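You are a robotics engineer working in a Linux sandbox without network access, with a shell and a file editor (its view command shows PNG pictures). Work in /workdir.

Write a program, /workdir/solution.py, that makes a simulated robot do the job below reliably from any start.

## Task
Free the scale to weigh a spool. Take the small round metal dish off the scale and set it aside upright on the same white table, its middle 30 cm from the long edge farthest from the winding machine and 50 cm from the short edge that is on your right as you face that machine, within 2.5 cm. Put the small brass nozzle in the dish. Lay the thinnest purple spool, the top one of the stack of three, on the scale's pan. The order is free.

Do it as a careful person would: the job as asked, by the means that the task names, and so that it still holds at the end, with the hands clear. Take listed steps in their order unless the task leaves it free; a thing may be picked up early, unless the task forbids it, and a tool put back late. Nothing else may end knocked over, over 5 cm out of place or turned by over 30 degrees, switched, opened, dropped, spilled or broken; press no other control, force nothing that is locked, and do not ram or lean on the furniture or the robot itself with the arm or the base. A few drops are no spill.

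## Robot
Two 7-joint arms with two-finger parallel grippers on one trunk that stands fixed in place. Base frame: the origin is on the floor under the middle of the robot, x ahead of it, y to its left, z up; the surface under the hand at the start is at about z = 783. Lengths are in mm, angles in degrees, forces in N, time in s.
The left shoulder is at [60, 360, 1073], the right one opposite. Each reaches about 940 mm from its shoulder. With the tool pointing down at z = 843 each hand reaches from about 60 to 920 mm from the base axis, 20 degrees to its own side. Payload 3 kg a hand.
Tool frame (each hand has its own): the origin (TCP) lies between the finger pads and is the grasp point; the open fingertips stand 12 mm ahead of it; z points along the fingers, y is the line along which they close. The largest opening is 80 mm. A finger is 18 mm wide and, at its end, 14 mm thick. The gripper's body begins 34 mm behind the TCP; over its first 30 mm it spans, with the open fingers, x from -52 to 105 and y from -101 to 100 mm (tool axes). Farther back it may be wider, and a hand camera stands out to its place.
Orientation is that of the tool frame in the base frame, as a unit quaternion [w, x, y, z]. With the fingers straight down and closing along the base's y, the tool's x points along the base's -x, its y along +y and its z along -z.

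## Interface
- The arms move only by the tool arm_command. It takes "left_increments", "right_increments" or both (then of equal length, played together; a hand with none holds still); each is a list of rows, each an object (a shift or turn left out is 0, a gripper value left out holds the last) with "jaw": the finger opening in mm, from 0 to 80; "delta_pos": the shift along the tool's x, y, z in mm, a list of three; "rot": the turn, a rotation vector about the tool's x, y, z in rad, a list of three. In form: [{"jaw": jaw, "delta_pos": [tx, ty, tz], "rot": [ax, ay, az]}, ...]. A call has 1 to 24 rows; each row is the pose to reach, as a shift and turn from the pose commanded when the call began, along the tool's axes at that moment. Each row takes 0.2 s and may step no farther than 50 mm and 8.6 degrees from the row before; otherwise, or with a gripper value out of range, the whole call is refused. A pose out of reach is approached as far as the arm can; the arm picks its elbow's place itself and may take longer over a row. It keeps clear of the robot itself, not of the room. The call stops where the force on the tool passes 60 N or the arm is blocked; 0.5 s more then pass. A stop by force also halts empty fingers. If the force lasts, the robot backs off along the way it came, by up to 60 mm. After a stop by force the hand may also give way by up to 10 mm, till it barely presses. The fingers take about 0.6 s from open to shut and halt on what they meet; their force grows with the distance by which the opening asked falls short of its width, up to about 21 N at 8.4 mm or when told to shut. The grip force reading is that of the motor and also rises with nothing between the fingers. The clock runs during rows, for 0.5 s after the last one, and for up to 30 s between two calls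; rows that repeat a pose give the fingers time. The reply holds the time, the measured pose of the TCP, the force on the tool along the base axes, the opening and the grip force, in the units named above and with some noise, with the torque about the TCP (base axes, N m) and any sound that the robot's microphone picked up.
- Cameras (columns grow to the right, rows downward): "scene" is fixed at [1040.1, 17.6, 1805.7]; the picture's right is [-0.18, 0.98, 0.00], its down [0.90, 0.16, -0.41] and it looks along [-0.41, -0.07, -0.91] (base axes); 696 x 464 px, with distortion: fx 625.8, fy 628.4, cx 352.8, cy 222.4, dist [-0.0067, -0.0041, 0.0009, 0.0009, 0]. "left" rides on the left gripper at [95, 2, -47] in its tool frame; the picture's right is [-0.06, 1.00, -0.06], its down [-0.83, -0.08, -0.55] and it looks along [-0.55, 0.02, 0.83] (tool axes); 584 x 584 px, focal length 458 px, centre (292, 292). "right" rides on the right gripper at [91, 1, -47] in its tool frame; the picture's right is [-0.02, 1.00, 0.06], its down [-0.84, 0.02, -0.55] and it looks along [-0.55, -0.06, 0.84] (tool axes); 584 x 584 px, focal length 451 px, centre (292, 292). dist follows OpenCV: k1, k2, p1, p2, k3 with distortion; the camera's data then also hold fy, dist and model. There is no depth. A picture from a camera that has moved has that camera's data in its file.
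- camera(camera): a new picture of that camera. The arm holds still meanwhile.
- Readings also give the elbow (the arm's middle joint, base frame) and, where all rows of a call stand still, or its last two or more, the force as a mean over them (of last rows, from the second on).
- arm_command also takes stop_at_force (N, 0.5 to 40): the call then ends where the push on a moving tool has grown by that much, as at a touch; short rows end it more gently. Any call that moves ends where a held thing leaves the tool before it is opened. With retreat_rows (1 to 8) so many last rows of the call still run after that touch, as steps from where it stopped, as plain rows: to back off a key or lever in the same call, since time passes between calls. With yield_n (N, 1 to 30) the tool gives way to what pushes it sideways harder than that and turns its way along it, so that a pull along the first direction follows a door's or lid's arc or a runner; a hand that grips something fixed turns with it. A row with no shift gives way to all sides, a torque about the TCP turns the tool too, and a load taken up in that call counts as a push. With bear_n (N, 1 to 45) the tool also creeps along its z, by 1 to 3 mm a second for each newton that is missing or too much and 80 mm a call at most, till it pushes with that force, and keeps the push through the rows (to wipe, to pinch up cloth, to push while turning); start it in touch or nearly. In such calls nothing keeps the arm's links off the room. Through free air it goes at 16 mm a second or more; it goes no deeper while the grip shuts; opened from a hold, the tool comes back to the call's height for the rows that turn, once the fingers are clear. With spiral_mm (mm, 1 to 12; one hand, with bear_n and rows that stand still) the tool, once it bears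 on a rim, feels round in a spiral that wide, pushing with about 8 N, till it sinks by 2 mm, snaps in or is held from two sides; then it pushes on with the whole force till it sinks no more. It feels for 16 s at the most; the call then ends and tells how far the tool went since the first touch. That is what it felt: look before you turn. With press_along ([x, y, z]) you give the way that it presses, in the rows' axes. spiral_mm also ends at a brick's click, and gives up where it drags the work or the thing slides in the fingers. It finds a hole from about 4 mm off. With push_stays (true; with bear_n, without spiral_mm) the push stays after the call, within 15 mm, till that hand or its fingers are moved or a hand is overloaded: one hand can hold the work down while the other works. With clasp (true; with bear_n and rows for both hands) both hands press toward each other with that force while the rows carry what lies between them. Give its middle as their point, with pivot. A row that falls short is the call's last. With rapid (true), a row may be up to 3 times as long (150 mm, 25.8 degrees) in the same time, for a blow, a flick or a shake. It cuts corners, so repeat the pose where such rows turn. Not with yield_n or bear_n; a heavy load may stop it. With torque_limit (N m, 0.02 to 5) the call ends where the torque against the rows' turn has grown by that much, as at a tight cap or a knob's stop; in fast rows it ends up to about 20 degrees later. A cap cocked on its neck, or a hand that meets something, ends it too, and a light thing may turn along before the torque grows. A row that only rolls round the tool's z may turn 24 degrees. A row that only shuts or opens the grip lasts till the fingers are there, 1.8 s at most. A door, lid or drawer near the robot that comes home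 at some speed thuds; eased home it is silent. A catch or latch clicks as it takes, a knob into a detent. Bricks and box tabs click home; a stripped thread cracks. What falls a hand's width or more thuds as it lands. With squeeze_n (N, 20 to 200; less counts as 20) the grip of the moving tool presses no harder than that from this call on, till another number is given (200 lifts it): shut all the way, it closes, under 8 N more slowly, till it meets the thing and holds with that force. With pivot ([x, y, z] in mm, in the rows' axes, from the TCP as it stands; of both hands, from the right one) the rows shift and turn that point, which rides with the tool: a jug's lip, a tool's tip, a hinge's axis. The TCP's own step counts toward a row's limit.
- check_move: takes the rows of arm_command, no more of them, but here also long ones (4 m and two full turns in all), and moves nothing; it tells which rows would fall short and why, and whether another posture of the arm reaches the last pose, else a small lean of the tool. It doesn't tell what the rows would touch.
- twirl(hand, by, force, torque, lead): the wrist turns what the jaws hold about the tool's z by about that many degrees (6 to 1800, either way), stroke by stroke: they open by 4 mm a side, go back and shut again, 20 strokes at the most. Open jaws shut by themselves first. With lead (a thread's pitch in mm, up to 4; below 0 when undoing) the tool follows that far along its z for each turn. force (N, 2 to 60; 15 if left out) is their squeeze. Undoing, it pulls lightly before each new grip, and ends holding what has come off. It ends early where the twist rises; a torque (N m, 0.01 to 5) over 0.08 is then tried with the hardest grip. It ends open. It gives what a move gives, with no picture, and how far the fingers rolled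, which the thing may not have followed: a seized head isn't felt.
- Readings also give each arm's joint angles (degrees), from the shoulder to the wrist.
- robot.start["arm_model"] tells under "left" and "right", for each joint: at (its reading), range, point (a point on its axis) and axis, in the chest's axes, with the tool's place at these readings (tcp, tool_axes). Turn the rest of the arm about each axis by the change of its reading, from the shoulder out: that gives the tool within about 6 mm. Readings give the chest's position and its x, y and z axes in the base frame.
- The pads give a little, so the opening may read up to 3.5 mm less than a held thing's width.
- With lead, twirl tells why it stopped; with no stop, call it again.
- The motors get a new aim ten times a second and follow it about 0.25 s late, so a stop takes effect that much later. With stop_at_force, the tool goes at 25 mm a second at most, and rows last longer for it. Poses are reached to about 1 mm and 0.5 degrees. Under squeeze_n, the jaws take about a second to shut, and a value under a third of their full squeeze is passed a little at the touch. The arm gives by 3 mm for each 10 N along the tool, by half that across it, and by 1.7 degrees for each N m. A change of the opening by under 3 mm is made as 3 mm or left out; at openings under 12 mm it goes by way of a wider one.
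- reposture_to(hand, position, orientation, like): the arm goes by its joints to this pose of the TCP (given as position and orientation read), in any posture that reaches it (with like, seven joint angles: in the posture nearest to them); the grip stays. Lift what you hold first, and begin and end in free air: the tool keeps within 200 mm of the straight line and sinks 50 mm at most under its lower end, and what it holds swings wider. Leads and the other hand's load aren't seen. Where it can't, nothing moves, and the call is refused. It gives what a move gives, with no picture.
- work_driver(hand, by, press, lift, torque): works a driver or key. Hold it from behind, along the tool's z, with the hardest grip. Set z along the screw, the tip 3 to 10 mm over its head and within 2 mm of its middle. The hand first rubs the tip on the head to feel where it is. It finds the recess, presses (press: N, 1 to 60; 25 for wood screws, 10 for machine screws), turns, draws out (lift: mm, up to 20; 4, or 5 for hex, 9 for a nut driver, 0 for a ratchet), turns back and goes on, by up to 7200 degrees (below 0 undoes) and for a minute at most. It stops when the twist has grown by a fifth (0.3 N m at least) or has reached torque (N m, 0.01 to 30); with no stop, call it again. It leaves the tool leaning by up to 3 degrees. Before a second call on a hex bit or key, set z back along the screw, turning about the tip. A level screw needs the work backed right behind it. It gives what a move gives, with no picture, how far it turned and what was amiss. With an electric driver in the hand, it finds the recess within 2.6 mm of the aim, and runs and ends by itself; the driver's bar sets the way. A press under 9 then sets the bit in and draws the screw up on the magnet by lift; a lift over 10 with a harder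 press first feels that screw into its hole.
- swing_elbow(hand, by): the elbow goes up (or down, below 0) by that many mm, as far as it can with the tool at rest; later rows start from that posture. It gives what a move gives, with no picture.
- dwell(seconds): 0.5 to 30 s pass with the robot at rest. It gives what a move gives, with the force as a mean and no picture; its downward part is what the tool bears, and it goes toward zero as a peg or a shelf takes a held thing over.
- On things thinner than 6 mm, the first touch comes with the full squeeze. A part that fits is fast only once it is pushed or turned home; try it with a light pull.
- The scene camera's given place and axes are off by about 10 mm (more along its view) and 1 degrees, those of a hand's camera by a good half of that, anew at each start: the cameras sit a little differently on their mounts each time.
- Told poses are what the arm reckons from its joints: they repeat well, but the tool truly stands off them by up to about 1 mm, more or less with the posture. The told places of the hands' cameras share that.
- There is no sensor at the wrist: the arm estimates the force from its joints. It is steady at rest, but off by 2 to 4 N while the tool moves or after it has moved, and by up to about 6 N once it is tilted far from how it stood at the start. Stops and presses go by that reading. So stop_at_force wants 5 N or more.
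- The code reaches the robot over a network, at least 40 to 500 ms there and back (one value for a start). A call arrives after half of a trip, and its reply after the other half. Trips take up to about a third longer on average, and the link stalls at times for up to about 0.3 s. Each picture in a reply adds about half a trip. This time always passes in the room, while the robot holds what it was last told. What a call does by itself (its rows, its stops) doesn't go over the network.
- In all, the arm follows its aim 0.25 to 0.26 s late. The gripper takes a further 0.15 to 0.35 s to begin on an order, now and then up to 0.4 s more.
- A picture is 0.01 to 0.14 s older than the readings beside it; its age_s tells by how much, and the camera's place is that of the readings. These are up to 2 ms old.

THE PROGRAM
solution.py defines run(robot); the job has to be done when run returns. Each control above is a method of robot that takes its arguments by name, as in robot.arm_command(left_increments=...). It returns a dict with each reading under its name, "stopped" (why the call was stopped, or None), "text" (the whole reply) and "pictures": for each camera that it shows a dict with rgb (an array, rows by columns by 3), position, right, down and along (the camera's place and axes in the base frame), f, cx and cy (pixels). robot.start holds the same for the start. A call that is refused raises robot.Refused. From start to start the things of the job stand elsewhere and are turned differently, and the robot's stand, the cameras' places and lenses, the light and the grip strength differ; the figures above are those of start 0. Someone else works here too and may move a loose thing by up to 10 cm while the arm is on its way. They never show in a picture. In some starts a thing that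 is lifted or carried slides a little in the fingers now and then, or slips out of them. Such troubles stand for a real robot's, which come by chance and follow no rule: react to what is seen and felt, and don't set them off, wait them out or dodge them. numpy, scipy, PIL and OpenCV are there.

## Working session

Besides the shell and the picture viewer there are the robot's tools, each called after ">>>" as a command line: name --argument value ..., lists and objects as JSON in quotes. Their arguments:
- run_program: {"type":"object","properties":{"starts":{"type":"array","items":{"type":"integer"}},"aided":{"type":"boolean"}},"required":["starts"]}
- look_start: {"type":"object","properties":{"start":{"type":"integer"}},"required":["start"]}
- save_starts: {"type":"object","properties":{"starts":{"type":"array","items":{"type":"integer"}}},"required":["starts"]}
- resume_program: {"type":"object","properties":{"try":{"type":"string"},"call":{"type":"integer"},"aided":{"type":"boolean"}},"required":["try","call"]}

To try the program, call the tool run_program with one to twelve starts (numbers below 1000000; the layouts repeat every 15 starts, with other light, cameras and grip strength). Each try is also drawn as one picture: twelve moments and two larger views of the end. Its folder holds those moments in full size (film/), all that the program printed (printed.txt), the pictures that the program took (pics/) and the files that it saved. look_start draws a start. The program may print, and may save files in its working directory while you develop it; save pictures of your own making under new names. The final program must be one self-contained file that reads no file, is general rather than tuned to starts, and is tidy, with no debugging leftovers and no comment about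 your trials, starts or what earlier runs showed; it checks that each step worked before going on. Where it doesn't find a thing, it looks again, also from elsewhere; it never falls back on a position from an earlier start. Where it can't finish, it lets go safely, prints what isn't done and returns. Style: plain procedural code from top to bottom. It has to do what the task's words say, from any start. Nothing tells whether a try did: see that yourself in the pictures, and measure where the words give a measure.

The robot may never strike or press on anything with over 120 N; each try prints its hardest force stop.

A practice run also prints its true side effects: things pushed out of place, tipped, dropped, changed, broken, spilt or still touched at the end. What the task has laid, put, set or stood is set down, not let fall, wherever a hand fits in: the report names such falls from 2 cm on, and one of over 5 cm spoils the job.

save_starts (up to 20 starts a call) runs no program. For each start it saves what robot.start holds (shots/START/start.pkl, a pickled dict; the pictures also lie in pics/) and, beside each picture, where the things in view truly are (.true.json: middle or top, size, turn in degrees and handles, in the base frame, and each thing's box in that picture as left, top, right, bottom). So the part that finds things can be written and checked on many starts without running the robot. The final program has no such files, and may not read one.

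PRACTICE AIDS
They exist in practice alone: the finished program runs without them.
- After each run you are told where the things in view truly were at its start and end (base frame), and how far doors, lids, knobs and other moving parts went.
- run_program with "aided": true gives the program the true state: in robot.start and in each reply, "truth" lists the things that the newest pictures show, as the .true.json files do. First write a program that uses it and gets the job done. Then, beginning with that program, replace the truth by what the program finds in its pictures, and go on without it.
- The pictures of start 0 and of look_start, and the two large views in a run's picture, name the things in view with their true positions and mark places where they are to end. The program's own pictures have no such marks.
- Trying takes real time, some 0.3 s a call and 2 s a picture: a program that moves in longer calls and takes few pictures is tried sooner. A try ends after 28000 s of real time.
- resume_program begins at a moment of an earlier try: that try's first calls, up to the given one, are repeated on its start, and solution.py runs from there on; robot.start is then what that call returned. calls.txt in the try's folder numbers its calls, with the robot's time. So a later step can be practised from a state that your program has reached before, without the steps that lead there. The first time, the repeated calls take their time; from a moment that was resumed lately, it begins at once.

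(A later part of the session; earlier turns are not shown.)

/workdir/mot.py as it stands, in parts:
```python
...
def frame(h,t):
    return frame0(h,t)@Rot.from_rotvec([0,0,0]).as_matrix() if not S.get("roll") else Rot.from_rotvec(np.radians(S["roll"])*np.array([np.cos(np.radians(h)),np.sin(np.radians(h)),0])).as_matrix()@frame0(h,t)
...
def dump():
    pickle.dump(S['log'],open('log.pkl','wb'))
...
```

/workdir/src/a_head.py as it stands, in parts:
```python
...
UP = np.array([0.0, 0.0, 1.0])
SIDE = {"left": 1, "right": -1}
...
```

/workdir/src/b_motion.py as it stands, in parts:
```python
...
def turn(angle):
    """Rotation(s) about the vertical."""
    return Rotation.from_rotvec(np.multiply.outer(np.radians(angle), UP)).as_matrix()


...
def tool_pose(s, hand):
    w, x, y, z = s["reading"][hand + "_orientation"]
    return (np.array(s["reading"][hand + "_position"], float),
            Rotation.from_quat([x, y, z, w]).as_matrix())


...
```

>>> run_program --starts '[0,1,2,3,5,6,7,8,9,10,11,12]' --aided true

```text
start 0: the program ran to its end; ended at 54 s after 40 calls; force stops 0; side effects: none; picture: runs/008_start0/film.png
truly, at the start (base frame, mm): sample pan middle [811.0, 167.0, 889.0], turned 130.0 degrees; weighing table top top [672.0, 60.0, 783.0], turned -88.0 degrees; brass nozzle middle [869.0, -293.0, 800.0], turned 30.0 degrees; filament spool middle [585.0, 140.0, 919.0], turned -22.0 degrees; counting scale pan top [880.0, 203.0, 871.0], turned -13.0 degrees; filament spool middle [585.0, 144.0, 874.0], turned -84.0 degrees; filament spool middle [590.0, 141.0, 816.0], turned -97.0 degrees; work order middle [554.0, 461.0, 783.0], its own corners [[438.0, 516.0, 783.0], [463.0, 371.0, 783.0], [670.0, 406.0,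 783.0], [645.0, 552.0, 784.0]], 100% lying open; cleaning rag middle [535.0, -152.0, 784.0], its own corners [[444.0, -55.0, 784.0], [481.0, -269.0, 784.0], [620.0, -248.0, 784.0], [583.0, -34.0, 784.0]], 100% lying open
truly, at the end (base frame, mm): sample pan middle [811.0, 167.0, 889.0], turned 130.0 degrees; weighing table top top [672.0, 60.0, 783.0], turned -88.0 degrees; brass nozzle middle [869.0, -293.0, 800.0], turned 30.0 degrees; filament spool middle [585.0, 140.0, 919.0], turned -22.0 degrees; counting scale pan top [880.0, 203.0, 871.0], turned -13.0 degrees; marker pen middle [906.0, -96.0, 792.0], turned 41.0 degrees; filament spool middle [642.0, -438.0, 816.0], turned -88.0 degrees; counting scale tare key middle [914.0, 41.0, 836.0], slid to -0.0 (shut 0.0, open 2.0); cleaning rag middle [535.0, -152.0, 784.0], its own corners [[444.0, -55.0, 784.0], [481.0, -269.0, 784.0], [620.0, -248.0, 784.0], [583.0, -34.0, 784.0]], 100% lying open; work order middle [554.0, 461.0, 783.0], its own corners [[438.0, 516.0, 783.0], [463.0, 371.0, 783.0], [670.0, 406.0, 783.0], [645.0, 552.0, 784.0]], 100% lying open; filament spool middle [585.0, 144.0, 874.0], turned -84.0 degrees; counting scale middle [872.0, 168.0, 827.0], turned -13.0 degrees
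truly, parts that move: counting scale tare key slides from 0 (shut) to 2 (open) mm: -0 at the start, -0 to -0 on the way, -0 at the end

start 1: the program ran to its end; ended at 65 s after 40 calls; force stops 0; side effects: none; picture: runs/008_start1/film.png
truly, at the start (base frame, mm): sample pan middle [911.0, 211.0, 880.0], turned 109.0 degrees; weighing table top top [657.0, 18.0, 775.0], turned -91.0 degrees; brass nozzle middle [696.0, -343.0, 792.0], turned -146.0 degrees; filament spool middle [575.0, 95.0, 911.0], turned -4.0 degrees; counting scale pan top [863.0, 158.0, 863.0], turned -11.0 degrees; cleaning rag middle [512.0, -188.0, 775.0], its own corners [[424.0, -87.0, 776.0], [453.0, -303.0, 776.0], [592.0, -287.0, 776.0], [564.0, -72.0, 776.0]], 100% lying open; filament spool middle [573.0, 89.0, 866.0], turned -130.0 degrees; filament spool middle [606.0, -477.0, 808.0], turned -91.0 degrees; filament spool middle [573.0, 82.0, 808.0], turned -77.0 degrees
truly, at the end (base frame, mm): sample pan middle [911.0, 211.0, 880.0], turned 109.0 degrees; weighing table top top [657.0, 18.0, 775.0], turned -91.0 degrees; brass nozzle middle [696.0, -343.0, 792.0], turned -146.0 degrees; filament spool middle [575.0, 95.0, 911.0], turned -4.0 degrees; counting scale pan top [863.0, 158.0, 863.0], turned -11.0 degrees; filament spool middle [606.0, -477.0, 808.0], turned -91.0 degrees; cleaning rag middle [512.0, -188.0, 775.0], its own corners [[424.0, -87.0, 776.0], [453.0, -303.0, 776.0], [592.0, -287.0, 776.0], [564.0, -72.0, 776.0]], 100% lying open; marker pen middle [873.0, -188.0, 784.0], turned 3.0 degrees; counting scale tare key middle [903.0, -2.0, 827.0], slid to -0.0 (shut 0.0, open 2.0); work order middle [556.0, 424.0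, 775.0], its own corners [[442.0, 484.0, 775.0], [461.0, 337.0, 775.0], [669.0, 364.0, 775.0], [650.0, 511.0, 776.0]], 100% lying open; filament spool middle [573.0, 89.0, 866.0], turned -130.0 degrees; filament spool middle [573.0, 82.0, 808.0], turned -77.0 degrees; line fifteen winder clamp lever middle [1061.0, -63.0, 950.0], turned to 0.0 degrees (shut 0.0, open 70.0)
truly, parts that move: line fifteen winder clamp lever turns from 0 (shut) to 70 (open) degrees: 0 at the start, 0 to 0 on the way, 0 at the end; counting scale tare key slides from 0 (shut) to 2 (open) mm: -0 at the start, -0 to -0 on the way, -0 at the end

start 2: the program ran to its end; ended at 53 s after 40 calls; force stops 0; side effects: none; picture: runs/008_start2/film.png
truly, at the start (base frame, mm): sample pan middle [804.0, 18.0, 894.0], turned -118.0 degrees; weighing table top top [648.0, -73.0, 789.0], turned -97.0 degrees; brass nozzle middle [780.0, -360.0, 806.0], turned -34.0 degrees; filament spool middle [592.0, 14.0, 925.0], turned -77.0 degrees; counting scale pan top [873.0, 49.0, 877.0], turned -21.0 degrees; filament spool middle [589.0, 14.0, 880.0], turned -143.0 degrees; filament spool middle [583.0, 12.0, 822.0], turned -87.0 degrees; work order middle [592.0, 342.0, 789.0], its own corners [[485.0, 414.0, 789.0], [488.0, 266.0, 789.0], [698.0, 270.0, 789.0], [695.0, 418.0, 790.0]], 100% lying open; counting scale middle [860.0, 15.0, 833.0], turned -21.0 degrees
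truly, at the end (base frame, mm): sample pan middle [804.0, 18.0, 894.0], turned -118.0 degrees; weighing table top top [648.0, -73.0, 789.0], turned -97.0 degrees; brass nozzle middle [780.0, -360.0, 806.0], turned -34.0 degrees; filament spool middle [592.0, 14.0, 925.0], turned -77.0 degrees; counting scale pan top [873.0, 49.0, 877.0], turned -21.0 degrees; marker pen middle [817.0, -269.0, 798.0], turned -69.0 degrees; counting scale tare key middle [886.0, -116.0, 841.0], slid to -0.0 (shut 0.0, open 2.0); cleaning rag middle [482.0, -261.0, 789.0], its own corners [[406.0, -152.0, 790.0], [411.0, -369.0, 790.0], [551.0, -369.0, 790.0], [546.0, -152.0, 790.0]], 100% lying open; filament spool middle [589.0, 14.0, 880.0], turned -143.0 degrees; counting scale middle [860.0, 15.0, 833.0], turned -21.0 degrees; filament spool middle [544.0, -560.0, 822.0], turned -97.0 degrees; filament spool middle [583.0, 12.0, 822.0], turned -87.0 degrees; work order middle [592.0, 342.0, 789.0], its own corners [[485.0, 414.0, 789.0], [488.0, 266.0, 789.0], [698.0, 270.0, 789.0], [695.0, 418.0, 790.0]], 100% lying open
truly, parts that move: counting scale tare key slides from 0 (shut) to 2 (open) mm: -0 at the start, -0 to -0 on the way, -0 at the end

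start 3: the program ran to its end; ended at 55 s after 40 calls; force stops 0; side effects: none; picture: runs/008_start3/film.png
truly, at the start (base frame, mm): sample pan middle [854.0, 65.0, 894.0], turned -86.0 degrees; weighing table top top [648.0, -32.0, 788.0], turned -91.0 degrees; brass nozzle middle [730.0, -325.0, 805.0], turned -43.0 degrees; filament spool middle [580.0, 61.0, 924.0], turned 148.0 degrees; counting scale pan top [859.0, 102.0, 876.0], turned -14.0 degrees; filament spool middle [579.0, 65.0, 879.0], turned -141.0 degrees; filament spool middle [578.0, 53.0, 821.0], turned -90.0 degrees; cleaning rag middle [501.0, -236.0, 789.0], its own corners [[414.0, -135.0, 789.0], [441.0, -350.0, 789.0], [580.0, -336.0, 789.0], [554.0, -121.0, 789.0]], 100% lying open
truly, at the end (base frame, mm): sample pan middle [854.0, 65.0, 894.0], turned -86.0 degrees; weighing table top top [648.0, -32.0, 788.0], turned -91.0 degrees; brass nozzle middle [730.0, -325.0, 805.0], turned -43.0 degrees; filament spool middle [580.0, 61.0, 924.0], turned 148.0 degrees; counting scale pan top [859.0, 102.0, 876.0], turned -14.0 degrees; marker pen middle [814.0, -155.0, 797.0], turned -48.0 degrees; cleaning rag middle [501.0, -236.0, 789.0], its own corners [[414.0, -135.0, 789.0], [441.0, -350.0, 789.0], [580.0, -336.0, 789.0], [554.0, -121.0, 789.0]], 100% lying open; counting scale tare key middle [892.0, -60.0, 841.0], slid to -0.0 (shut 0.0, open 2.0); filament spool middle [592.0, -527.0, 821.0], turned -91.0 degrees; filament spool middle [579.0, 65.0, 879.0], turned -141.0 degrees; line fifteen winder clamp lever middle [1051.0, -117.0, 963.0], turned to 0.0 degrees (shut 0.0, open 70.0); work order middle [551.0, 375.0, 789.0], its own corners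 [[438.0, 437.0, 788.0], [456.0, 290.0, 788.0], [664.0, 314.0, 789.0], [647.0, 461.0, 790.0]], 100% lying open; filament spool middle [578.0, 53.0, 821.0], turned -90.0 degrees; counting scale middle [850.0, 67.0, 832.0], turned -14.0 degrees
truly, parts that move: counting scale tare key slides from 0 (shut) to 2 (open) mm: -0 at the start, -0 to -0 on the way, -0 at the end; line fifteen winder clamp lever turns from 0 (shut) to 70 (open) degrees: 0 at the start, 0 to 0 on the way, 0 at the end

start 5: the program ran to its end; ended at 57 s after 40 calls; force stops 0; side effects: none; picture: runs/008_start5/film.png
truly, at the start (base frame, mm): sample pan middle [799.0, 237.0, 892.0], turned 24.0 degrees; weighing table top top [635.0, 31.0, 786.0], turned -85.0 degrees; brass nozzle middle [814.0, -410.0, 803.0], turned -54.0 degrees; filament spool middle [561.0, 103.0, 922.0], turned 151.0 degrees; counting scale pan top [818.0, 177.0, 874.0], turned -7.0 degrees; filament spool middle [554.0, 102.0, 877.0], turned 132.0 degrees; marker pen middle [781.0, -144.0, 795.0], turned -71.0 degrees; cleaning rag middle [512.0, -189.0, 787.0], its own corners [[414.0, -98.0, 787.0], [465.0, -309.0, 787.0], [602.0, -279.0, 787.0], [551.0, -68.0, 787.0]], 100% lying open; filament spool middle [543.0, 97.0, 819.0], turned -92.0 degrees; filament spool middle [636.0, -467.0, 819.0], turned -85.0 degrees; counting scale tare key middle [869.0, 20.0, 839.0], slid to -0.0 (shut 0.0, open 2.0)
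truly, at the end (base frame, mm): sample pan middle [799.0, 237.0, 892.0], turned 24.0 degrees; weighing table top top [635.0, 31.0, 786.0], turned -85.0 degrees; brass nozzle middle [814.0, -410.0, 803.0], turned -54.0 degrees; filament spool middle [561.0, 103.0, 922.0], turned 151.0 degrees; counting scale pan top [818.0, 177.0, 874.0], turned -7.0 degrees; filament spool middle [636.0, -467.0, 819.0], turned -85.0 degrees; marker pen middle [781.0, -144.0, 795.0], turned -71.0 degrees; cleaning rag middle [512.0, -189.0, 787.0], its own corners [[414.0, -98.0, 787.0], [465.0, -309.0, 787.0], [602.0, -279.0, 787.0], [551.0, -68.0, 787.0]], 100% lying open; work order middle [492.0, 425.0, 786.0], its own corners [[373.0, 472.0, 786.0], [407.0, 328.0, 786.0], [612.0, 377.0, 786.0], [578.0, 521.0, 787.0]], 100% lying open; counting scale tare key middle [869.0, 20.0, 839.0], slid to -0.0 (shut 0.0, open 2.0); line fifteen winder clamp lever middle [1045.0, -8.0, 961.0], turned to 0.0 degrees (shut 0.0, open 70.0); filament spool middle [554.0, 102.0, 877.0], turned 132.0 degrees
truly, parts that move: counting scale tare key slides from 0 (shut) to 2 (open) mm: -0 at the start, -0 to -0 on the way, -0 at the end; line fifteen winder length dial turns from 0 (shut) to 100 (open) degrees: 100 at the start, 100 to 100 on the way, 100 at the end; line fifteen winder clamp lever turns from 0 (shut) to 70 (open) degrees: 0 at the start, 0 to 0 on the way, 0 at the end

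start 6: the program ran to its end; ended at 60 s after 40 calls; force stops 0; side effects: none; picture: runs/008_start6/film.png
truly, at the start (base frame, mm): sample pan middle [916.0, 179.0, 879.0], turned -177.0 degrees; weighing table top top [713.0, 39.0, 773.0], turned -91.0 degrees; brass nozzle middle [819.0, -393.0, 790.0], turned -73.0 degrees; filament spool middle [603.0, 117.0, 909.0], turned -63.0 degrees; counting scale pan top [882.0, 189.0, 861.0], turned -11.0 degrees; filament spool middle [602.0, 114.0, 864.0], turned -179.0 degrees; work order middle [614.0, 446.0, 773.0], its own corners [[500.0, 506.0, 773.0], [519.0, 359.0, 773.0], [727.0, 385.0, 773.0], [709.0, 532.0, 774.0]], 100% lying open; filament spool middle [612.0, 119.0, 806.0], turned -109.0 degrees; cleaning rag middle [568.0, -166.0, 774.0], its own corners [[481.0, -66.0, 774.0], [509.0, -281.0, 774.0], [649.0, -266.0, 774.0], [620.0, -50.0, 774.0]], 100% lying open; filament spool middle [662.0, -456.0, 806.0], turned -91.0 degrees; counting scale middle [875.0, 154.0, 817.0], turned -11.0 degrees
truly, at the end (base frame, mm): sample pan middle [916.0, 179.0, 879.0], turned -177.0 degrees; weighing table top top [713.0, 39.0, 773.0], turned -91.0 degrees; brass nozzle middle [819.0, -393.0, 790.0], turned -73.0 degrees; filament spool middle [603.0, 117.0, 909.0], turned -63.0 degrees; counting scale pan top [882.0, 189.0, 861.0], turned -11.0 degrees; marker pen middle [820.0, -187.0, 782.0], turned -62.0 degrees; filament spool middle [662.0, -456.0, 806.0], turned -91.0 degrees; cleaning rag middle [568.0, -166.0, 774.0], its own corners [[481.0, -66.0, 774.0], [509.0, -281.0, 774.0], [649.0, -266.0, 774.0], [620.0, -50.0, 774.0]], 100% lying open; work order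 middle [614.0, 446.0, 773.0], its own corners [[500.0, 506.0, 773.0], [519.0, 359.0, 773.0], [727.0, 385.0, 773.0], [709.0, 532.0, 774.0]], 100% lying open; counting scale tare key middle [922.0, 29.0, 826.0], slid to -0.0 (shut 0.0, open 2.0); line fifteen winder clamp lever middle [1117.0, -43.0, 948.0], turned to 0.0 degrees (shut 0.0, open 70.0)
truly, parts that move: counting scale tare key slides from 0 (shut) to 2 (open) mm: -0 at the start, -0 to -0 on the way, -0 at the end; line fifteen winder clamp lever turns from 0 (shut) to 70 (open) degrees: 0 at the start, 0 to 0 on the way, 0 at the end; line fifteen winder length dial turns from 0 (shut) to 100 (open) degrees: 100 at the start, 100 to 100 on the way, 100 at the end

start 7: the program ran to its end; ended at 62 s after 40 calls; force stops 0; side effects: none; picture: runs/008_start7/film.png
truly, at the start (base frame, mm): sample pan middle [901.0, 170.0, 878.0], turned -117.0 degrees; weighing table top top [649.0, 57.0, 772.0], turned -90.0 degrees; brass nozzle middle [861.0, -216.0, 789.0], turned -132.0 degrees; filament spool middle [567.0, 121.0, 908.0], turned -40.0 degrees; counting scale pan top [843.0, 189.0, 860.0], turned -16.0 degrees; filament spool middle [565.0, 120.0, 863.0], turned 80.0 degrees; filament spool middle [567.0, 126.0, 805.0], turned -93.0 degrees; work order middle [541.0, 462.0, 772.0], its own corners [[426.0, 519.0, 772.0], [448.0, 373.0, 772.0], [656.0, 404.0, 772.0], [634.0, 550.0, 773.0]], 100% lying open; cleaning rag middle [508.0, -151.0, 773.0], its own corners [[419.0, -52.0, 773.0], [452.0, -267.0, 773.0], [591.0, -249.0, 773.0], [558.0, -34.0, 773.0]], 100% lying open
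truly, at the end (base frame, mm): sample pan middle [901.0, 170.0, 878.0], turned -117.0 degrees; weighing table top top [649.0, 57.0, 772.0], turned -90.0 degrees; brass nozzle middle [861.0, -216.0, 789.0], turned -132.0 degrees; filament spool middle [567.0, 121.0, 908.0], turned -40.0 degrees; counting scale pan top [843.0, 189.0, 860.0], turned -16.0 degrees; marker pen middle [765.0, -142.0, 781.0], turned -63.0 degrees; counting scale tare key middle [868.0, 26.0, 825.0], slid to -0.0 (shut 0.0, open 2.0); line fifteen winder clamp lever middle [1055.0, -17.0, 947.0], turned to 0.0 degrees (shut 0.0, open 70.0); cleaning rag middle [508.0, -151.0, 773.0], its own corners [[419.0, -52.0, 773.0], [452.0, -267.0, 773.0], [591.0, -249.0, 773.0], [558.0, -34.0, 773.0]], 100% lying open; filament spool middle [608.0, -439.0, 805.0], turned -90.0 degrees; counting scale middle [833.0, 154.0, 816.0], turned -16.0 degrees; work order middle [541.0, 462.0, 772.0], its own corners [[426.0, 519.0, 772.0], [448.0, 373.0, 772.0], [656.0, 404.0, 772.0], [634.0, 550.0, 773.0]], 100% lying open; filament spool middle [565.0, 120.0, 863.0], turned 80.0 degrees; filament spool middle [567.0, 126.0, 805.0], turned -93.0 degrees; line fifteen winder spindle middle [1226.0, -116.0, 927.0], turned to 0.0 degrees (shut 0.0, open 360.0)
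truly, parts that move: counting scale tare key slides from 0 (shut) to 2 (open) mm: -0 at the start, -0 to -0 on the way, -0 at the end; line fifteen winder clamp lever turns from 0 (shut) to 70 (open) degrees: 0 at the start, 0 to 0 on the way, 0 at the end; line fifteen winder reset button slides from 0 (shut) to 4 (open) mm: -0 at the start, -0 to -0 on the way, -0 at the end; line fifteen winder spindle turns from 0 (shut) to 360 (open) degrees: 0 at the start, 0 to 0 on the way, 0 at the end

start 8: the program ran to its end; ended at 53 s after 40 calls; force stops 0; side effects: none; picture: runs/008_start8/film.png
truly, at the start (base frame, mm): sample pan middle [772.0, 222.0, 880.0], turned 23.0 degrees; weighing table top top [666.0, 75.0, 775.0], turned -85.0 degrees; brass nozzle middle [872.0, -212.0, 792.0], turned -71.0 degrees; filament spool middle [552.0, 145.0, 911.0], turned -14.0 degrees; counting scale pan top [802.0, 223.0, 863.0], turned 5.0 degrees; filament spool middle [551.0, 153.0, 866.0], turned 102.0 degrees; cleaning rag middle [542.0, -144.0, 775.0], its own corners [[445.0, -53.0, 775.0], [494.0, -264.0, 775.0], [632.0, -235.0, 775.0], [582.0, -24.0, 775.0]], 100% lying open; work order middle [526.0, 469.0, 775.0], its own corners [[407.0, 518.0, 775.0], [440.0, 373.0, 775.0], [645.0, 421.0, 775.0], [612.0, 565.0, 776.0]], 100% lying open; filament spool middle [550.0, 138.0, 808.0], turned -89.0 degrees
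truly, at the end (base frame, mm): sample pan middle [772.0, 222.0, 880.0], turned 23.0 degrees; weighing table top top [666.0, 75.0, 775.0], turned -85.0 degrees; brass nozzle middle [872.0, -212.0, 792.0], turned -71.0 degrees; filament spool middle [552.0, 145.0, 911.0], turned -14.0 degrees; counting scale pan top [802.0, 223.0, 863.0], turned 5.0 degrees; marker pen middle [832.0, -77.0, 784.0], turned 33.0 degrees; counting scale tare key middle [886.0, 81.0, 827.0], slid to -0.0 (shut 0.0, open 2.0); line fifteen winder clamp lever middle [1076.0, 33.0, 950.0], turned to 0.0 degrees (shut 0.0, open 70.0); filament spool middle [664.0, -423.0, 808.0], turned -85.0 degrees; cleaning rag middle [542.0, -144.0, 775.0], its own corners [[445.0, -53.0, 775.0], [494.0, -264.0, 775.0], [632.0, -235.0, 775.0], [582.0, -24.0, 775.0]], 100% lying open; work order middle [526.0, 469.0, 775.0], its own corners [[407.0, 518.0, 775.0], [440.0, 373.0, 775.0], [645.0, 421.0, 775.0], [612.0, 565.0, 776.0]], 100% lying open; counting scale middle [806.0, 188.0, 819.0], turned 5.0 degrees; filament spool middle [551.0, 153.0, 866.0], turned 102.0 degrees; line fifteen winder spindle middle [1254.0, -53.0, 930.0], turned to 0.0 degrees (shut 0.0, open 360.0); filament spool middle [550.0, 138.0, 808.0], turned -89.0 degrees
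truly, parts that move: counting scale tare key slides from 0 (shut) to 2 (open) mm: -0 at the start, -0 to -0 on the way, -0 at the end; line fifteen winder clamp lever turns from 0 (shut) to 70 (open) degrees: 0 at the start, 0 to 0 on the way, 0 at the end; line fifteen winder spindle turns from 0 (shut) to 360 (open) degrees: 0 at the start, 0 to 0 on the way, 0 at the end

start 9: the program ran to its end; ended at 64 s after 40 calls; force stops 0; side effects: none; picture: runs/008_start9/film.png
truly, at the start (base frame, mm): sample pan middle [839.0, 43.0, 879.0], turned 13.0 degrees; weighing table top top [646.0, -71.0, 773.0], turned -93.0 degrees; brass nozzle middle [769.0, -388.0, 790.0], turned -120.0 degrees; filament spool middle [589.0, -8.0, 909.0], turned 127.0 degrees; counting scale pan top [868.0, 56.0, 861.0], turned -13.0 degrees; filament spool middle [588.0, -4.0, 864.0], turned -129.0 degrees; cleaning rag middle [491.0, -269.0, 774.0], its own corners [[409.0, -165.0, 774.0], [426.0, -381.0, 774.0], [566.0, -373.0, 774.0], [548.0, -156.0, 774.0]], 100% lying open; marker pen middle [758.0, -279.0, 782.0], turned -57.0 degrees; filament spool middle [587.0, 2.0, 806.0], turned -98.0 degrees; filament spool middle [571.0, -563.0, 806.0], turned -93.0 degrees
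truly, at the end (base frame, mm): sample pan middle [839.0, 43.0, 879.0], turned 13.0 degrees; weighing table top top [646.0, -71.0, 773.0], turned -93.0 degrees; brass nozzle middle [769.0, -388.0, 790.0], turned -120.0 degrees; filament spool middle [589.0, -8.0, 909.0], turned 127.0 degrees; counting scale pan top [868.0, 56.0, 861.0], turned -13.0 degrees; marker pen middle [758.0, -279.0, 782.0], turned -57.0 degrees; counting scale tare key middle [904.0, -105.0, 826.0], slid to -0.0 (shut 0.0, open 2.0); cleaning rag middle [491.0, -269.0, 774.0], its own corners [[409.0, -165.0, 774.0], [426.0, -381.0, 774.0], [566.0, -373.0, 774.0], [548.0, -156.0, 774.0]], 100% lying open; filament spool middle [571.0, -563.0, 806.0], turned -93.0 degrees; line fifteen winder clamp lever middle [1045.0, -172.0, 948.0], turned to 0.0 degrees (shut 0.0, open 70.0); filament spool middle [588.0, -4.0, 864.0], turned -129.0 degrees; work order middle [565.0, 340.0, 774.0], its own corners [[455.0, 405.0, 774.0], [466.0, 258.0, 774.0], [676.0, 274.0, 774.0], [664.0, 422.0, 775.0]], 100% lying open; filament spool middle [587.0, 2.0, 806.0], turned -98.0 degrees; counting scale middle [860.0, 21.0, 817.0], turned -13.0 degrees
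truly, parts that move: counting scale tare key slides from 0 (shut) to 2 (open) mm: -0 at the start, -0 to -0 on the way, -0 at the end; line fifteen winder clamp lever turns from 0 (shut) to 70 (open) degrees: 0 at the start, 0 to 0 on the way, 0 at the end

start 10: the program ran to its end; ended at 56 s after 40 calls; force stops 0; side effects: none; picture: runs/008_start10/film.png
truly, at the start (base frame, mm): sample pan middle [833.0, 139.0, 891.0], turned 2.0 degrees; weighing table top top [709.0, -33.0, 786.0], turned -94.0 degrees; brass nozzle middle [905.0, -278.0, 802.0], turned -131.0 degrees; filament spool middle [614.0, 36.0, 921.0], turned 98.0 degrees; counting scale pan top [875.0, 96.0, 873.0], turned -14.0 degrees; filament spool middle [610.0, 36.0, 876.0], turned -165.0 degrees; work order middle [630.0, 378.0, 786.0], its own corners [[520.0, 444.0, 786.0], [531.0, 296.0, 786.0], [740.0, 312.0, 786.0], [729.0, 460.0, 787.0]], 100% lying open; cleaning rag middle [553.0, -231.0, 786.0], its own corners [[472.0, -126.0, 786.0], [489.0, -342.0, 786.0], [629.0, -334.0, 786.0], [611.0, -118.0, 786.0]], 100% lying open; filament spool middle [618.0, 40.0, 818.0], turned -108.0 degrees
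truly, at the end (base frame, mm): sample pan middle [833.0, 139.0, 891.0], turned 2.0 degrees; weighing table top top [709.0, -33.0, 786.0], turned -94.0 degrees; brass nozzle middle [905.0, -278.0, 802.0], turned -131.0 degrees; filament spool middle [614.0, 36.0, 921.0], turned 98.0 degrees; counting scale pan top [875.0, 96.0, 873.0], turned -14.0 degrees; marker pen middle [854.0, -169.0, 795.0], turned 4.0 degrees; counting scale tare key middle [906.0, -66.0, 838.0], slid to -0.0 (shut 0.0, open 2.0); cleaning rag middle [553.0, -231.0, 786.0], its own corners [[472.0, -126.0, 786.0], [489.0, -342.0, 786.0], [629.0, -334.0, 786.0], [611.0, -118.0, 786.0]], 100% lying open; counting scale middle [866.0, 61.0, 829.0], turned -14.0 degrees; filament spool middle [610.0, 36.0, 876.0], turned -165.0 degrees; filament spool middle [618.0, 40.0, 818.0], turned -108.0 degrees; filament spool middle [633.0, -525.0, 818.0], turned -94.0 degrees; work order middle [630.0, 378.0, 786.0], its own corners [[520.0, 444.0, 786.0], [531.0, 296.0, 786.0], [740.0, 312.0, 786.0], [729.0, 460.0, 787.0]], 100% lying open
truly, parts that move: counting scale tare key slides from 0 (shut) to 2 (open) mm: -0 at the start, -0 to -0 on the way, -0 at the end

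start 11: the program ran to its end; ended at 59 s after 40 calls; force stops 0; side effects: none; picture: runs/008_start11/film.png
truly, at the start (base frame, mm): sample pan middle [843.0, -16.0, 890.0], turned 17.0 degrees; weighing table top top [624.0, -88.0, 784.0], turned -95.0 degrees; brass nozzle middle [788.0, -576.0, 801.0], turned 46.0 degrees; filament spool middle [550.0, -12.0, 920.0], turned -174.0 degrees; counting scale pan top [836.0, 38.0, 872.0], turned -18.0 degrees; filament spool middle [553.0, -11.0, 875.0], turned -27.0 degrees; filament spool middle [547.0, -13.0, 817.0], turned -110.0 degrees; counting scale middle [825.0, 4.0, 828.0], turned -18.0 degrees; cleaning rag middle [463.0, -281.0, 785.0], its own corners [[384.0, -174.0, 785.0], [394.0, -391.0, 785.0], [535.0, -387.0, 785.0], [524.0, -170.0, 785.0]], 100% lying open; work order middle [558.0, 325.0, 785.0], its own corners [[450.0, 394.0, 785.0], [456.0, 246.0, 785.0], [666.0, 255.0, 785.0], [659.0, 403.0, 786.0]], 100% lying open; filament spool middle [533.0, -578.0, 817.0], turned -95.0 degrees
truly, at the end (base frame, mm): sample pan middle [843.0, -16.0, 890.0], turned 17.0 degrees; weighing table top top [624.0, -88.0, 784.0], turned -95.0 degrees; brass nozzle middle [788.0, -576.0, 801.0], turned 46.0 degrees; filament spool middle [550.0, -12.0, 920.0], turned -174.0 degrees; counting scale pan top [836.0, 38.0, 872.0], turned -18.0 degrees; filament spool middle [533.0, -578.0, 817.0], turned -95.0 degrees; marker pen middle [814.0, -294.0, 793.0], turned 20.0 degrees; work order middle [558.0, 325.0, 785.0], its own corners [[450.0, 394.0, 785.0], [456.0, 246.0, 785.0], [666.0, 255.0, 785.0], [659.0, 403.0, 786.0]], 100% lying open; cleaning rag middle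 [463.0, -281.0, 785.0], its own corners [[384.0, -174.0, 785.0], [394.0, -391.0, 785.0], [535.0, -387.0, 785.0], [524.0, -170.0, 785.0]], 100% lying open; counting scale tare key middle [856.0, -126.0, 837.0], slid to -0.0 (shut 0.0, open 2.0)
truly, parts that move: counting scale tare key slides from 0 (shut) to 2 (open) mm: -0 at the start, -0 to -0 on the way, -0 at the end

start 12: the program ran to its end; ended at 59 s after 40 calls; force stops 0; side effects: none; picture: runs/008_start12/film.png
truly, at the start (base frame, mm): sample pan middle [928.0, 160.0, 877.0], turned 169.0 degrees; weighing table top top [663.0, 11.0, 772.0], turned -90.0 degrees; brass nozzle middle [833.0, -259.0, 789.0], turned 106.0 degrees; filament spool middle [582.0, 92.0, 908.0], turned -54.0 degrees; counting scale pan top [867.0, 162.0, 860.0], turned -7.0 degrees; filament spool middle [582.0, 95.0, 863.0], turned -167.0 degrees; filament spool middle [576.0, 88.0, 805.0], turned -86.0 degrees; work order middle [555.0, 416.0, 772.0], its own corners [[441.0, 474.0, 772.0], [462.0, 327.0, 772.0], [670.0, 358.0, 772.0], [649.0, 504.0, 773.0]], 100% lying open; cleaning rag middle [521.0, -197.0, 772.0], its own corners [[432.0, -98.0, 772.0], [464.0, -313.0, 772.0], [604.0, -295.0, 772.0], [571.0, -80.0, 772.0]], 100% lying open
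truly, at the end (base frame, mm): sample pan middle [928.0, 160.0, 877.0], turned 169.0 degrees; weighing table top top [663.0, 11.0, 772.0], turned -90.0 degrees; brass nozzle middle [833.0, -259.0, 789.0], turned 106.0 degrees; filament spool middle [582.0, 92.0, 908.0], turned -54.0 degrees; counting scale pan top [867.0, 162.0, 860.0], turned -7.0 degrees; marker pen middle [795.0, -135.0, 781.0], turned 6.0 degrees; counting scale tare key middle [919.0, 5.0, 824.0], slid to -0.0 (shut 0.0, open 2.0); line fifteen winder clamp lever middle [1068.0, -63.0, 947.0], turned to 0.0 degrees (shut 0.0, open 70.0); cleaning rag middle [521.0, -197.0, 772.0], its own corners [[432.0, -98.0, 772.0], [464.0, -313.0, 772.0], [604.0, -295.0, 772.0], [571.0, -80.0, 772.0]], 100% lying open; filament spool middle [621.0, -485.0, 805.0], turned -90.0 degrees; work order middle [555.0, 416.0, 772.0], its own corners [[441.0, 474.0, 772.0], [462.0, 327.0, 772.0], [670.0, 358.0, 772.0], [649.0, 504.0, 773.0]], 100% lying open; counting scale middle [863.0, 126.0, 816.0], turned -7.0 degrees; filament spool middle [582.0, 95.0, 863.0], turned -167.0 degrees; filament spool middle [576.0, 88.0, 805.0], turned -86.0 degrees; line fifteen winder spindle middle [1239.0, -164.0, 927.0], turned to 0.0 degrees (shut 0.0, open 360.0)
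truly, parts that move: line fifteen winder length dial turns from 0 (shut) to 100 (open) degrees: 100 at the start, 100 to 100 on the way, 100 at the end; counting scale tare key slides from 0 (shut) to 2 (open) mm: -0 at the start, -0 to -0 on the way, -0 at the end; line fifteen winder clamp lever turns from 0 (shut) to 70 (open) degrees: 0 at the start, 0 to 0 on the way, 0 at the end; line fifteen winder emergency stop knob slides from 0 (shut) to 14 (open) mm: 0 at the start, 0 to 0 on the way, 0 at the end; line fifteen winder reset button slides from 0 (shut) to 4 (open) mm: -0 at the start, -0 to -0 on the way, -0 at the end; line fifteen winder spindle turns from 0 (shut) to 360 (open) degrees: 0 at the start, 0 to 0 on the way, 0 at the end
```

```bash
cd /workdir && cat > src/c_camera.py <<'E'


# ---------------------------------------------------------------- pictures and calibration

def project(view, points):
    """Pixel columns and rows of points in the base frame."""
    local = (points - view["place"].astype(points.dtype)) @ view["axes"].astype(points.dtype)
    depth = np.maximum(local[..., 2], 1.0)
    return (view["cx"] + view["f"] * local[..., 0] / depth,
            view["cy"] + view["f"] * local[..., 1] / depth)


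def on_level(view, columns, rows, height):
    """Where the rays through these pixels meet the level plane at this height."""
    local = np.stack(np.broadcast_arrays(columns - view["cx"], rows - view["cy"], view["f"]), -1)
    rays = local @ view["axes"].T
    return view["place"] + rays * (height - view["place"][2]) / rays[..., 2:]


def correct(view, error):
    """Set a view's pose from the told one and its camera's mounting error (shift and turn)."""
    place, axes = view["told"]
    view["place"] = place + axes @ error[:3]
    view["axes"] = axes @ cv2.Rodrigues(np.radians(error[3:]))[0]


def make_view(s, camera, picture):
    """A picture freed of distortion, with its pose and a mask of what the fingers leave clear."""
    rgb, f, cx, cy = np.asarray(picture["rgb"]), picture["f"], picture["cx"], picture["cy"]
    if "dist" in picture:
        lens = np.array([[f, 0, cx], [0, picture["fy"], cy], [0, 0, 1]])
        plain = np.array([[f, 0, cx], [0, f, cy], [0, 0, 1]])
        rgb = cv2.undistort(rgb, lens, np.array(picture["dist"], float), None, plain)
    axes = np.column_stack([picture["right"], picture["down"], picture["along"]])
    view = {"camera": camera, "rgb": rgb, "f": float(f), "cx": float(cx), "cy": float(cy),
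            "told": (np.array(picture["position"], float), axes)}
    correct(view, s["camera error"][camera])
    view["clear"] = np.pad(np.ones(np.array(rgb.shape[:2]) - 8, np.uint8), 4)
    if camera in SIDE:
        here, now = tool_pose(s, camera)
        half = s["reading"][camera + "_finger_gap"] / 2
        finger = np.array([(x, half + y, z) for x in (-13, 13)
                           for y, z in ((-3, 15), (19, 15), (-3, -34), (36, -34))], float)
        for side in (1, -1):
            pixels = np.column_stack(project(view, here + (finger * [1, side, 1]) @ now.T))
            cv2.fillConvexPoly(view["clear"], cv2.convexHull(pixels.astype(np.int32)), 0)
    return view


def take(s, camera):
    return make_view(s, camera, s["robot"].camera(camera=camera)["pictures"][camera])


def level_grid(low, high, height, pitch):
    """Points of a level map: its rows run along x and its columns along y."""
    x, y = np.mgrid[low[0]:high[0]:pitch, low[1]:high[1]:pitch]
    return np.dstack([x, y, np.full(x.shape, height)]).astype(np.float32)


def flatten(view, grid):
    """The picture as a map over these points, and where that map is valid."""
    columns, rows = project(view, grid)
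    return (cv2.remap(view["rgb"].astype(np.float32), columns, rows, cv2.INTER_LINEAR,
                      borderMode=cv2.BORDER_REPLICATE),
            cv2.remap(view["clear"], columns, rows, cv2.INTER_NEAREST))


def table_matches(views, height, reach):
    """Patches of the table top that two views share: (view, view, pixels, pixels) for each pair."""
    pitch, half = 1.5, 15
    grid = level_grid(*WORK_AREA, height, pitch)
    maps = []
    for view in views:
        rgb, valid = flatten(view, grid)
        grey = np.log(rgb.mean(-1) + 20)
        detail = cv2.GaussianBlur(grey, (0, 0), 1.1) - cv2.GaussianBlur(grey, (0, 0), 6)
        valid = cv2.erode(valid, np.ones((2 * half + 9,) * 2, np.uint8), borderValue=0)
        maps.append((np.pad(detail, reach), valid))
    matches = []
    for a, b in itertools.combinations(range(len(views)), 2):
        shared = np.argwhere((maps[a][1] & maps[b][1])[::22, ::22]) * 22
        pairs = []
        for row, column in shared:
            i, j, size = row - half, column - half, 2 * half + 1
            patch = maps[a][0][i + reach:i + reach + size, j + reach:j + reach + size]
            window = maps[b][0][i:i + size + 2 * reach, j:j + size + 2 * reach]
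            fit = cv2.matchTemplate(window, patch, cv2.TM_CCOEFF_NORMED)
            u, v = np.unravel_index(fit.argmax(), fit.shape)
            if fit[u, v] < 0.7 or not (2 < u < 2 * reach - 2 and 2 < v < 2 * reach - 2):
                continue
            peak = fit[u - 1:u + 2, v - 1:v + 2].copy()
            fit[u - 3:u + 4, v - 3:v + 4] = 0
            if fit.max() < peak[1, 1] - 0.08:
                fine = [(p[2] - p[0]) / (4 * p[1] - 2 * p[0] - 2 * p[2] + 1e-9)
                        for p in (peak[:, 1], peak[1])]
                moved = pitch * np.array([u - reach + fine[0], v - reach + fine[1], 0])
                pairs.append((grid[row, column], grid[row, column] + moved))
        if pairs:
            pairs = np.array(pairs, float)
            matches.append((views[a], views[b],
                            project(views[a], pairs[:, 0]), project(views[b], pairs[:, 1])))
    return matches


def calibrate(s, views):
    """Find the cameras' mounting errors and the table's height from the table's own texture.

    Returns the table's height, or None if too few patches agree.
    """
    cameras = ("left", "right", "scene")
    spread = np.array(([5.0] * 3 + [0.5] * 3) * 2 + [10.0] * 3 + [1.0] * 3 + [20.0])

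    def misses(unknowns, matches):
        s["camera error"] = dict(zip(cameras, unknowns[:-1].reshape(3, 6)))
        for view in views:
            correct(view, s["camera error"][view["camera"]])
        height = ROUGH_TABLE_HEIGHT + unknowns[-1]
        return np.vstack([(on_level(a, *in_a, height) - on_level(b, *in_b, height))[:, :2]
                          for a, b, in_a, in_b in matches])

    def residuals(unknowns, matches, weights):
        return np.concatenate([(misses(unknowns, matches) * weights).ravel(), unknowns / spread])

    unknowns = np.zeros(len(spread))
    for reach, widths in ((32, (20, 10, 5, 3, 2, 2)), (8, (1.5, 1.0, 0.7, 0.7))):
        matches = table_matches(views, ROUGH_TABLE_HEIGHT + unknowns[-1], reach)
        if not matches:
            return None
        for width in widths:
            miss = np.linalg.norm(misses(unknowns, matches), axis=1, keepdims=True)
            weights = 0.7 / width / (1 + (miss / width) ** 2)
            unknowns = least_squares(residuals, unknowns, x_scale=spread, max_nfev=3,
                                     args=(matches, weights)).x
    agreeing = (np.linalg.norm(misses(unknowns, matches), axis=1) < 1.5).sum()
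    DEV("calibration", agreeing, len(misses(unknowns, matches)), np.median(np.linalg.norm(misses(unknowns, matches), axis=1)).round(2), unknowns.round(1))
    return ROUGH_TABLE_HEIGHT + unknowns[-1] if agreeing > 60 else None
E
cat >> src/a_head.py <<'E'

# The part of the room in front of the robot that is searched, and where the search for the
# table's height begins.
WORK_AREA = (200.0, -850.0), (1120.0, 800.0)
ROUGH_TABLE_HEIGHT = 783.0
E
cat > off.py <<'E'
import pickle,glob,time,sys,os,numpy as np
np.set_printoptions(precision=1,suppress=True,linewidth=220)
VERB=[True]
def DEV(*a):
    if VERB[0]: print('  ',*a)
for f in sorted(glob.glob('/workdir/src/[a-f]_*.py')): exec(compile(open(f).read(),f,'exec'))
def load(d):
    log=pickle.load(open(d+'/log.pkl','rb'))
    s={'camera error':{c:np.zeros(6) for c in ('left','right','scene')},'shoulder':{h:np.array([60,360*SIDE[h],1073.]) for h in SIDE},'random':np.random.default_rng(0)}
    return s,log
def mk(s,log,tag=None):
    out=[]
    for p in log:
        if tag is None or p['tag']==tag:
            s['reading']=p['reading'];v=make_view(s,p['cam'],p);v['tag']=p['tag'];out.append(v)
    return out
def cal(d):
    s,log=load(d)
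    if not os.path.exists(d+'/cal.pkl'):
        z=calibrate(s,mk(s,log,'survey'));pickle.dump((s['camera error'],z),open(d+'/cal.pkl','wb'))
    s['camera error'],s['height']=pickle.load(open(d+'/cal.pkl','rb'))
    return s,log
def tru(log,name):
    for p in log:
        T=[t for t in p['truth'] if t['name']==name and (name!='filament spool' or t['size'][2]<45)]
        if T: return T[0]
DIRS=['runs/007_start4']+sorted(glob.glob('runs/008_*'),key=lambda d:int(d.split('start')[1]))
E
python3 -c "
from off import *
for d in DIRS:
    s,log=load(d);t=time.time();z=calibrate(s,mk(s,log,'survey'));print(d,z-tru(log,'weighing table top')['top'][2],time.time()-t)
"
```

```text
   calibration 3161 3881 0.6 [-2.9  5.9 -2.4  0.3 -0.2 -0.6 -3.1  2.9 -0.2  0.1  0.3 -0.2  6.7  3.4 11.8  0.6 -0.   0.3  4.5]
runs/007_start4 1.5101745517106338 6.537911415100098
   calibration 2993 3824 0.74 [  0.8   3.5  10.5  -0.3   0.1   0.3   4.8  -2.8  -9.6   0.1   0.2  -0.4 -11.4  -1.    0.9  -0.4  -0.8   0.6   0.8]
runs/008_start0 0.7770103651319005 6.9866979122161865
   calibration 3873 4732 0.62 [ -2.    6.   -1.2   0.3  -0.2  -0.6   1.1  -8.   -2.3  -0.2   0.   -0.1  -1.5   9.8 -10.2   0.   -0.3  -0.1  -8.4]
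runs/008_start1 -0.40165207439679307 6.924033880233765
   calibration 3664 4347 0.62 [ 8.   3.8  2.  -0.3  0.3 -0.2 -2.  -1.3  6.4 -0.   0.   0.5  2.6  2.7 27.3 -0.2 -0.2  0.2  5. ]
runs/008_start2 -1.0249470462753152 6.883699417114258
   calibration 2957 4215 0.93 [ 1.6 -0.4 -5.9 -0.6  0.1 -0.7 -2.1  0.2 -6.3  0.7  0.2 -0.7  1.3  4.8 12.7  0.1  0.5 -0.3  4.6]
runs/008_start3 -0.43685589159804294 7.034966468811035
   calibration 2068 2950 0.94 [  5.5   3.   -6.5   0.2  -0.3   0.4   2.6  -6.9  -1.2  -0.   -0.3  -0.3   9.1   3.  -14.5  -0.    0.8   0.1   1.9]
runs/008_start5 -1.1309207126716956 6.301497220993042
   calibration 3308 4097 0.59 [ -0.6   6.8   6.6  -0.9  -0.3   0.1  -2.8   1.3 -12.8  -0.2  -0.   -0.8   6.8   3.3  -9.4  -0.1   0.2  -0.2  -9.9]
runs/008_start6 0.1198843564678782 6.407339334487915
   calibration 2624 3414 0.72 [ -2.7  -0.   -0.5   0.1   0.4  -0.1   3.4  -5.1  -4.8  -0.3  -0.1   0.1  10.3   7.3   4.   -0.7  -0.3   0.4 -11.3]
runs/008_start7 -0.30930653419454757 6.334759712219238
   calibration 2088 2849 0.79 [  0.3   2.    7.9   0.5  -0.9  -0.4  -1.1  -2.9 -10.    0.3  -0.3  -0.1  12.9   8.3 -15.6  -0.4  -0.1   0.3  -8.6]
runs/008_start8 -0.5847982399468492 5.851581573486328
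   calibration 2766 3465 0.71 [ 0.7  1.4  2.1 -0.1 -0.6 -0.   5.3  3.1 -1.6  0.6  0.4  0.2  1.7 -0.3  7.3 -0.1  0.2 -0.2 -8.9]
runs/008_start9 1.0965788550754496 6.130409002304077
   calibration 3291 4603 0.93 [-6.4  2.6 -0.1  0.3 -0.   0.2 -1.8 -3.5 -3.4 -0.   0.5 -0.3 -3.1  9.3 -0.9  1.  -0.4  0.   2.3]
runs/008_start10 -0.6770962535767922 6.674044609069824
   calibration 2992 3555 0.65 [-0.2  1.  11.9  0.   0.2  0.1 -0.8  1.1  4.5 -0.2 -0.5 -0.   2.2 -4.3  9.7  0.   0.2 -0.2  1.7]
runs/008_start11 0.744639512523463 5.918949127197266
   calibration 3563 4417 0.64 [  0.4  -0.    1.   -0.2   0.4   0.2   0.9   0.9  -0.2   0.2   0.1  -0.1  -8.7  -5.5   1.4  -0.8  -0.6  -0.6 -10.9]
runs/008_start12 0.1274713169353845 6.474581480026245
```

```bash
cd /workdir && cat > t1.py <<'E'
from off import *
VERB[0]=False
for d in DIRS: cal(d)
def ortho(v,c,yaw,half,n=400):
    g=(level_grid((-half,-half),(half,half),0,2*half/n)[:n,:n]@turn(yaw).T+np.array(c)).astype(np.float32)
    im,ok=flatten(v,g);return (im*(0.4+0.6*ok[...,None])).astype(np.uint8)[...,::-1].copy()
s,log=cal(DIRS[3]);V=mk(s,log)
sp=np.array(tru(log,'filament spool')['centre'])+20*UP;di=np.array(tru(log,'sample pan')['centre'])+18*UP;pan=tru(log,'counting scale pan');nz=tru(log,'brass nozzle');T=tru(log,'weighing table top')
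a=[ortho([v for v in V if v['tag']=='spool'][0],sp,0,100),ortho([v for v in V if v['tag']=='dish'][0],di,0,50),ortho([v for v in V if v['tag']=='dish'][0],di-35*UP,0,50),ortho([v for v in V if v['tag']=='nozzle'][0],np.array(nz['centre'])-3*UP,nz['yaw'],25)]
sv=[v for v in V if v['tag']=='survey']
b=[ortho(sv[-3],pan['top'],pan['yaw'],200),ortho(sv[-3],np.array(pan['top'])-55*UP,pan['yaw'],200),ortho(sv[8],np.array(pan['top'])-55*UP,pan['yaw'],200),ortho(sv[6],np.array(T['top'])+turn(T['yaw'])@[645,-305,0],T['yaw'],50)]
cv2.imwrite('pics/a.png',np.vstack([np.hstack(a),np.hstack(b)]))
E
python3 t1.py
```

```text
(no output)
```

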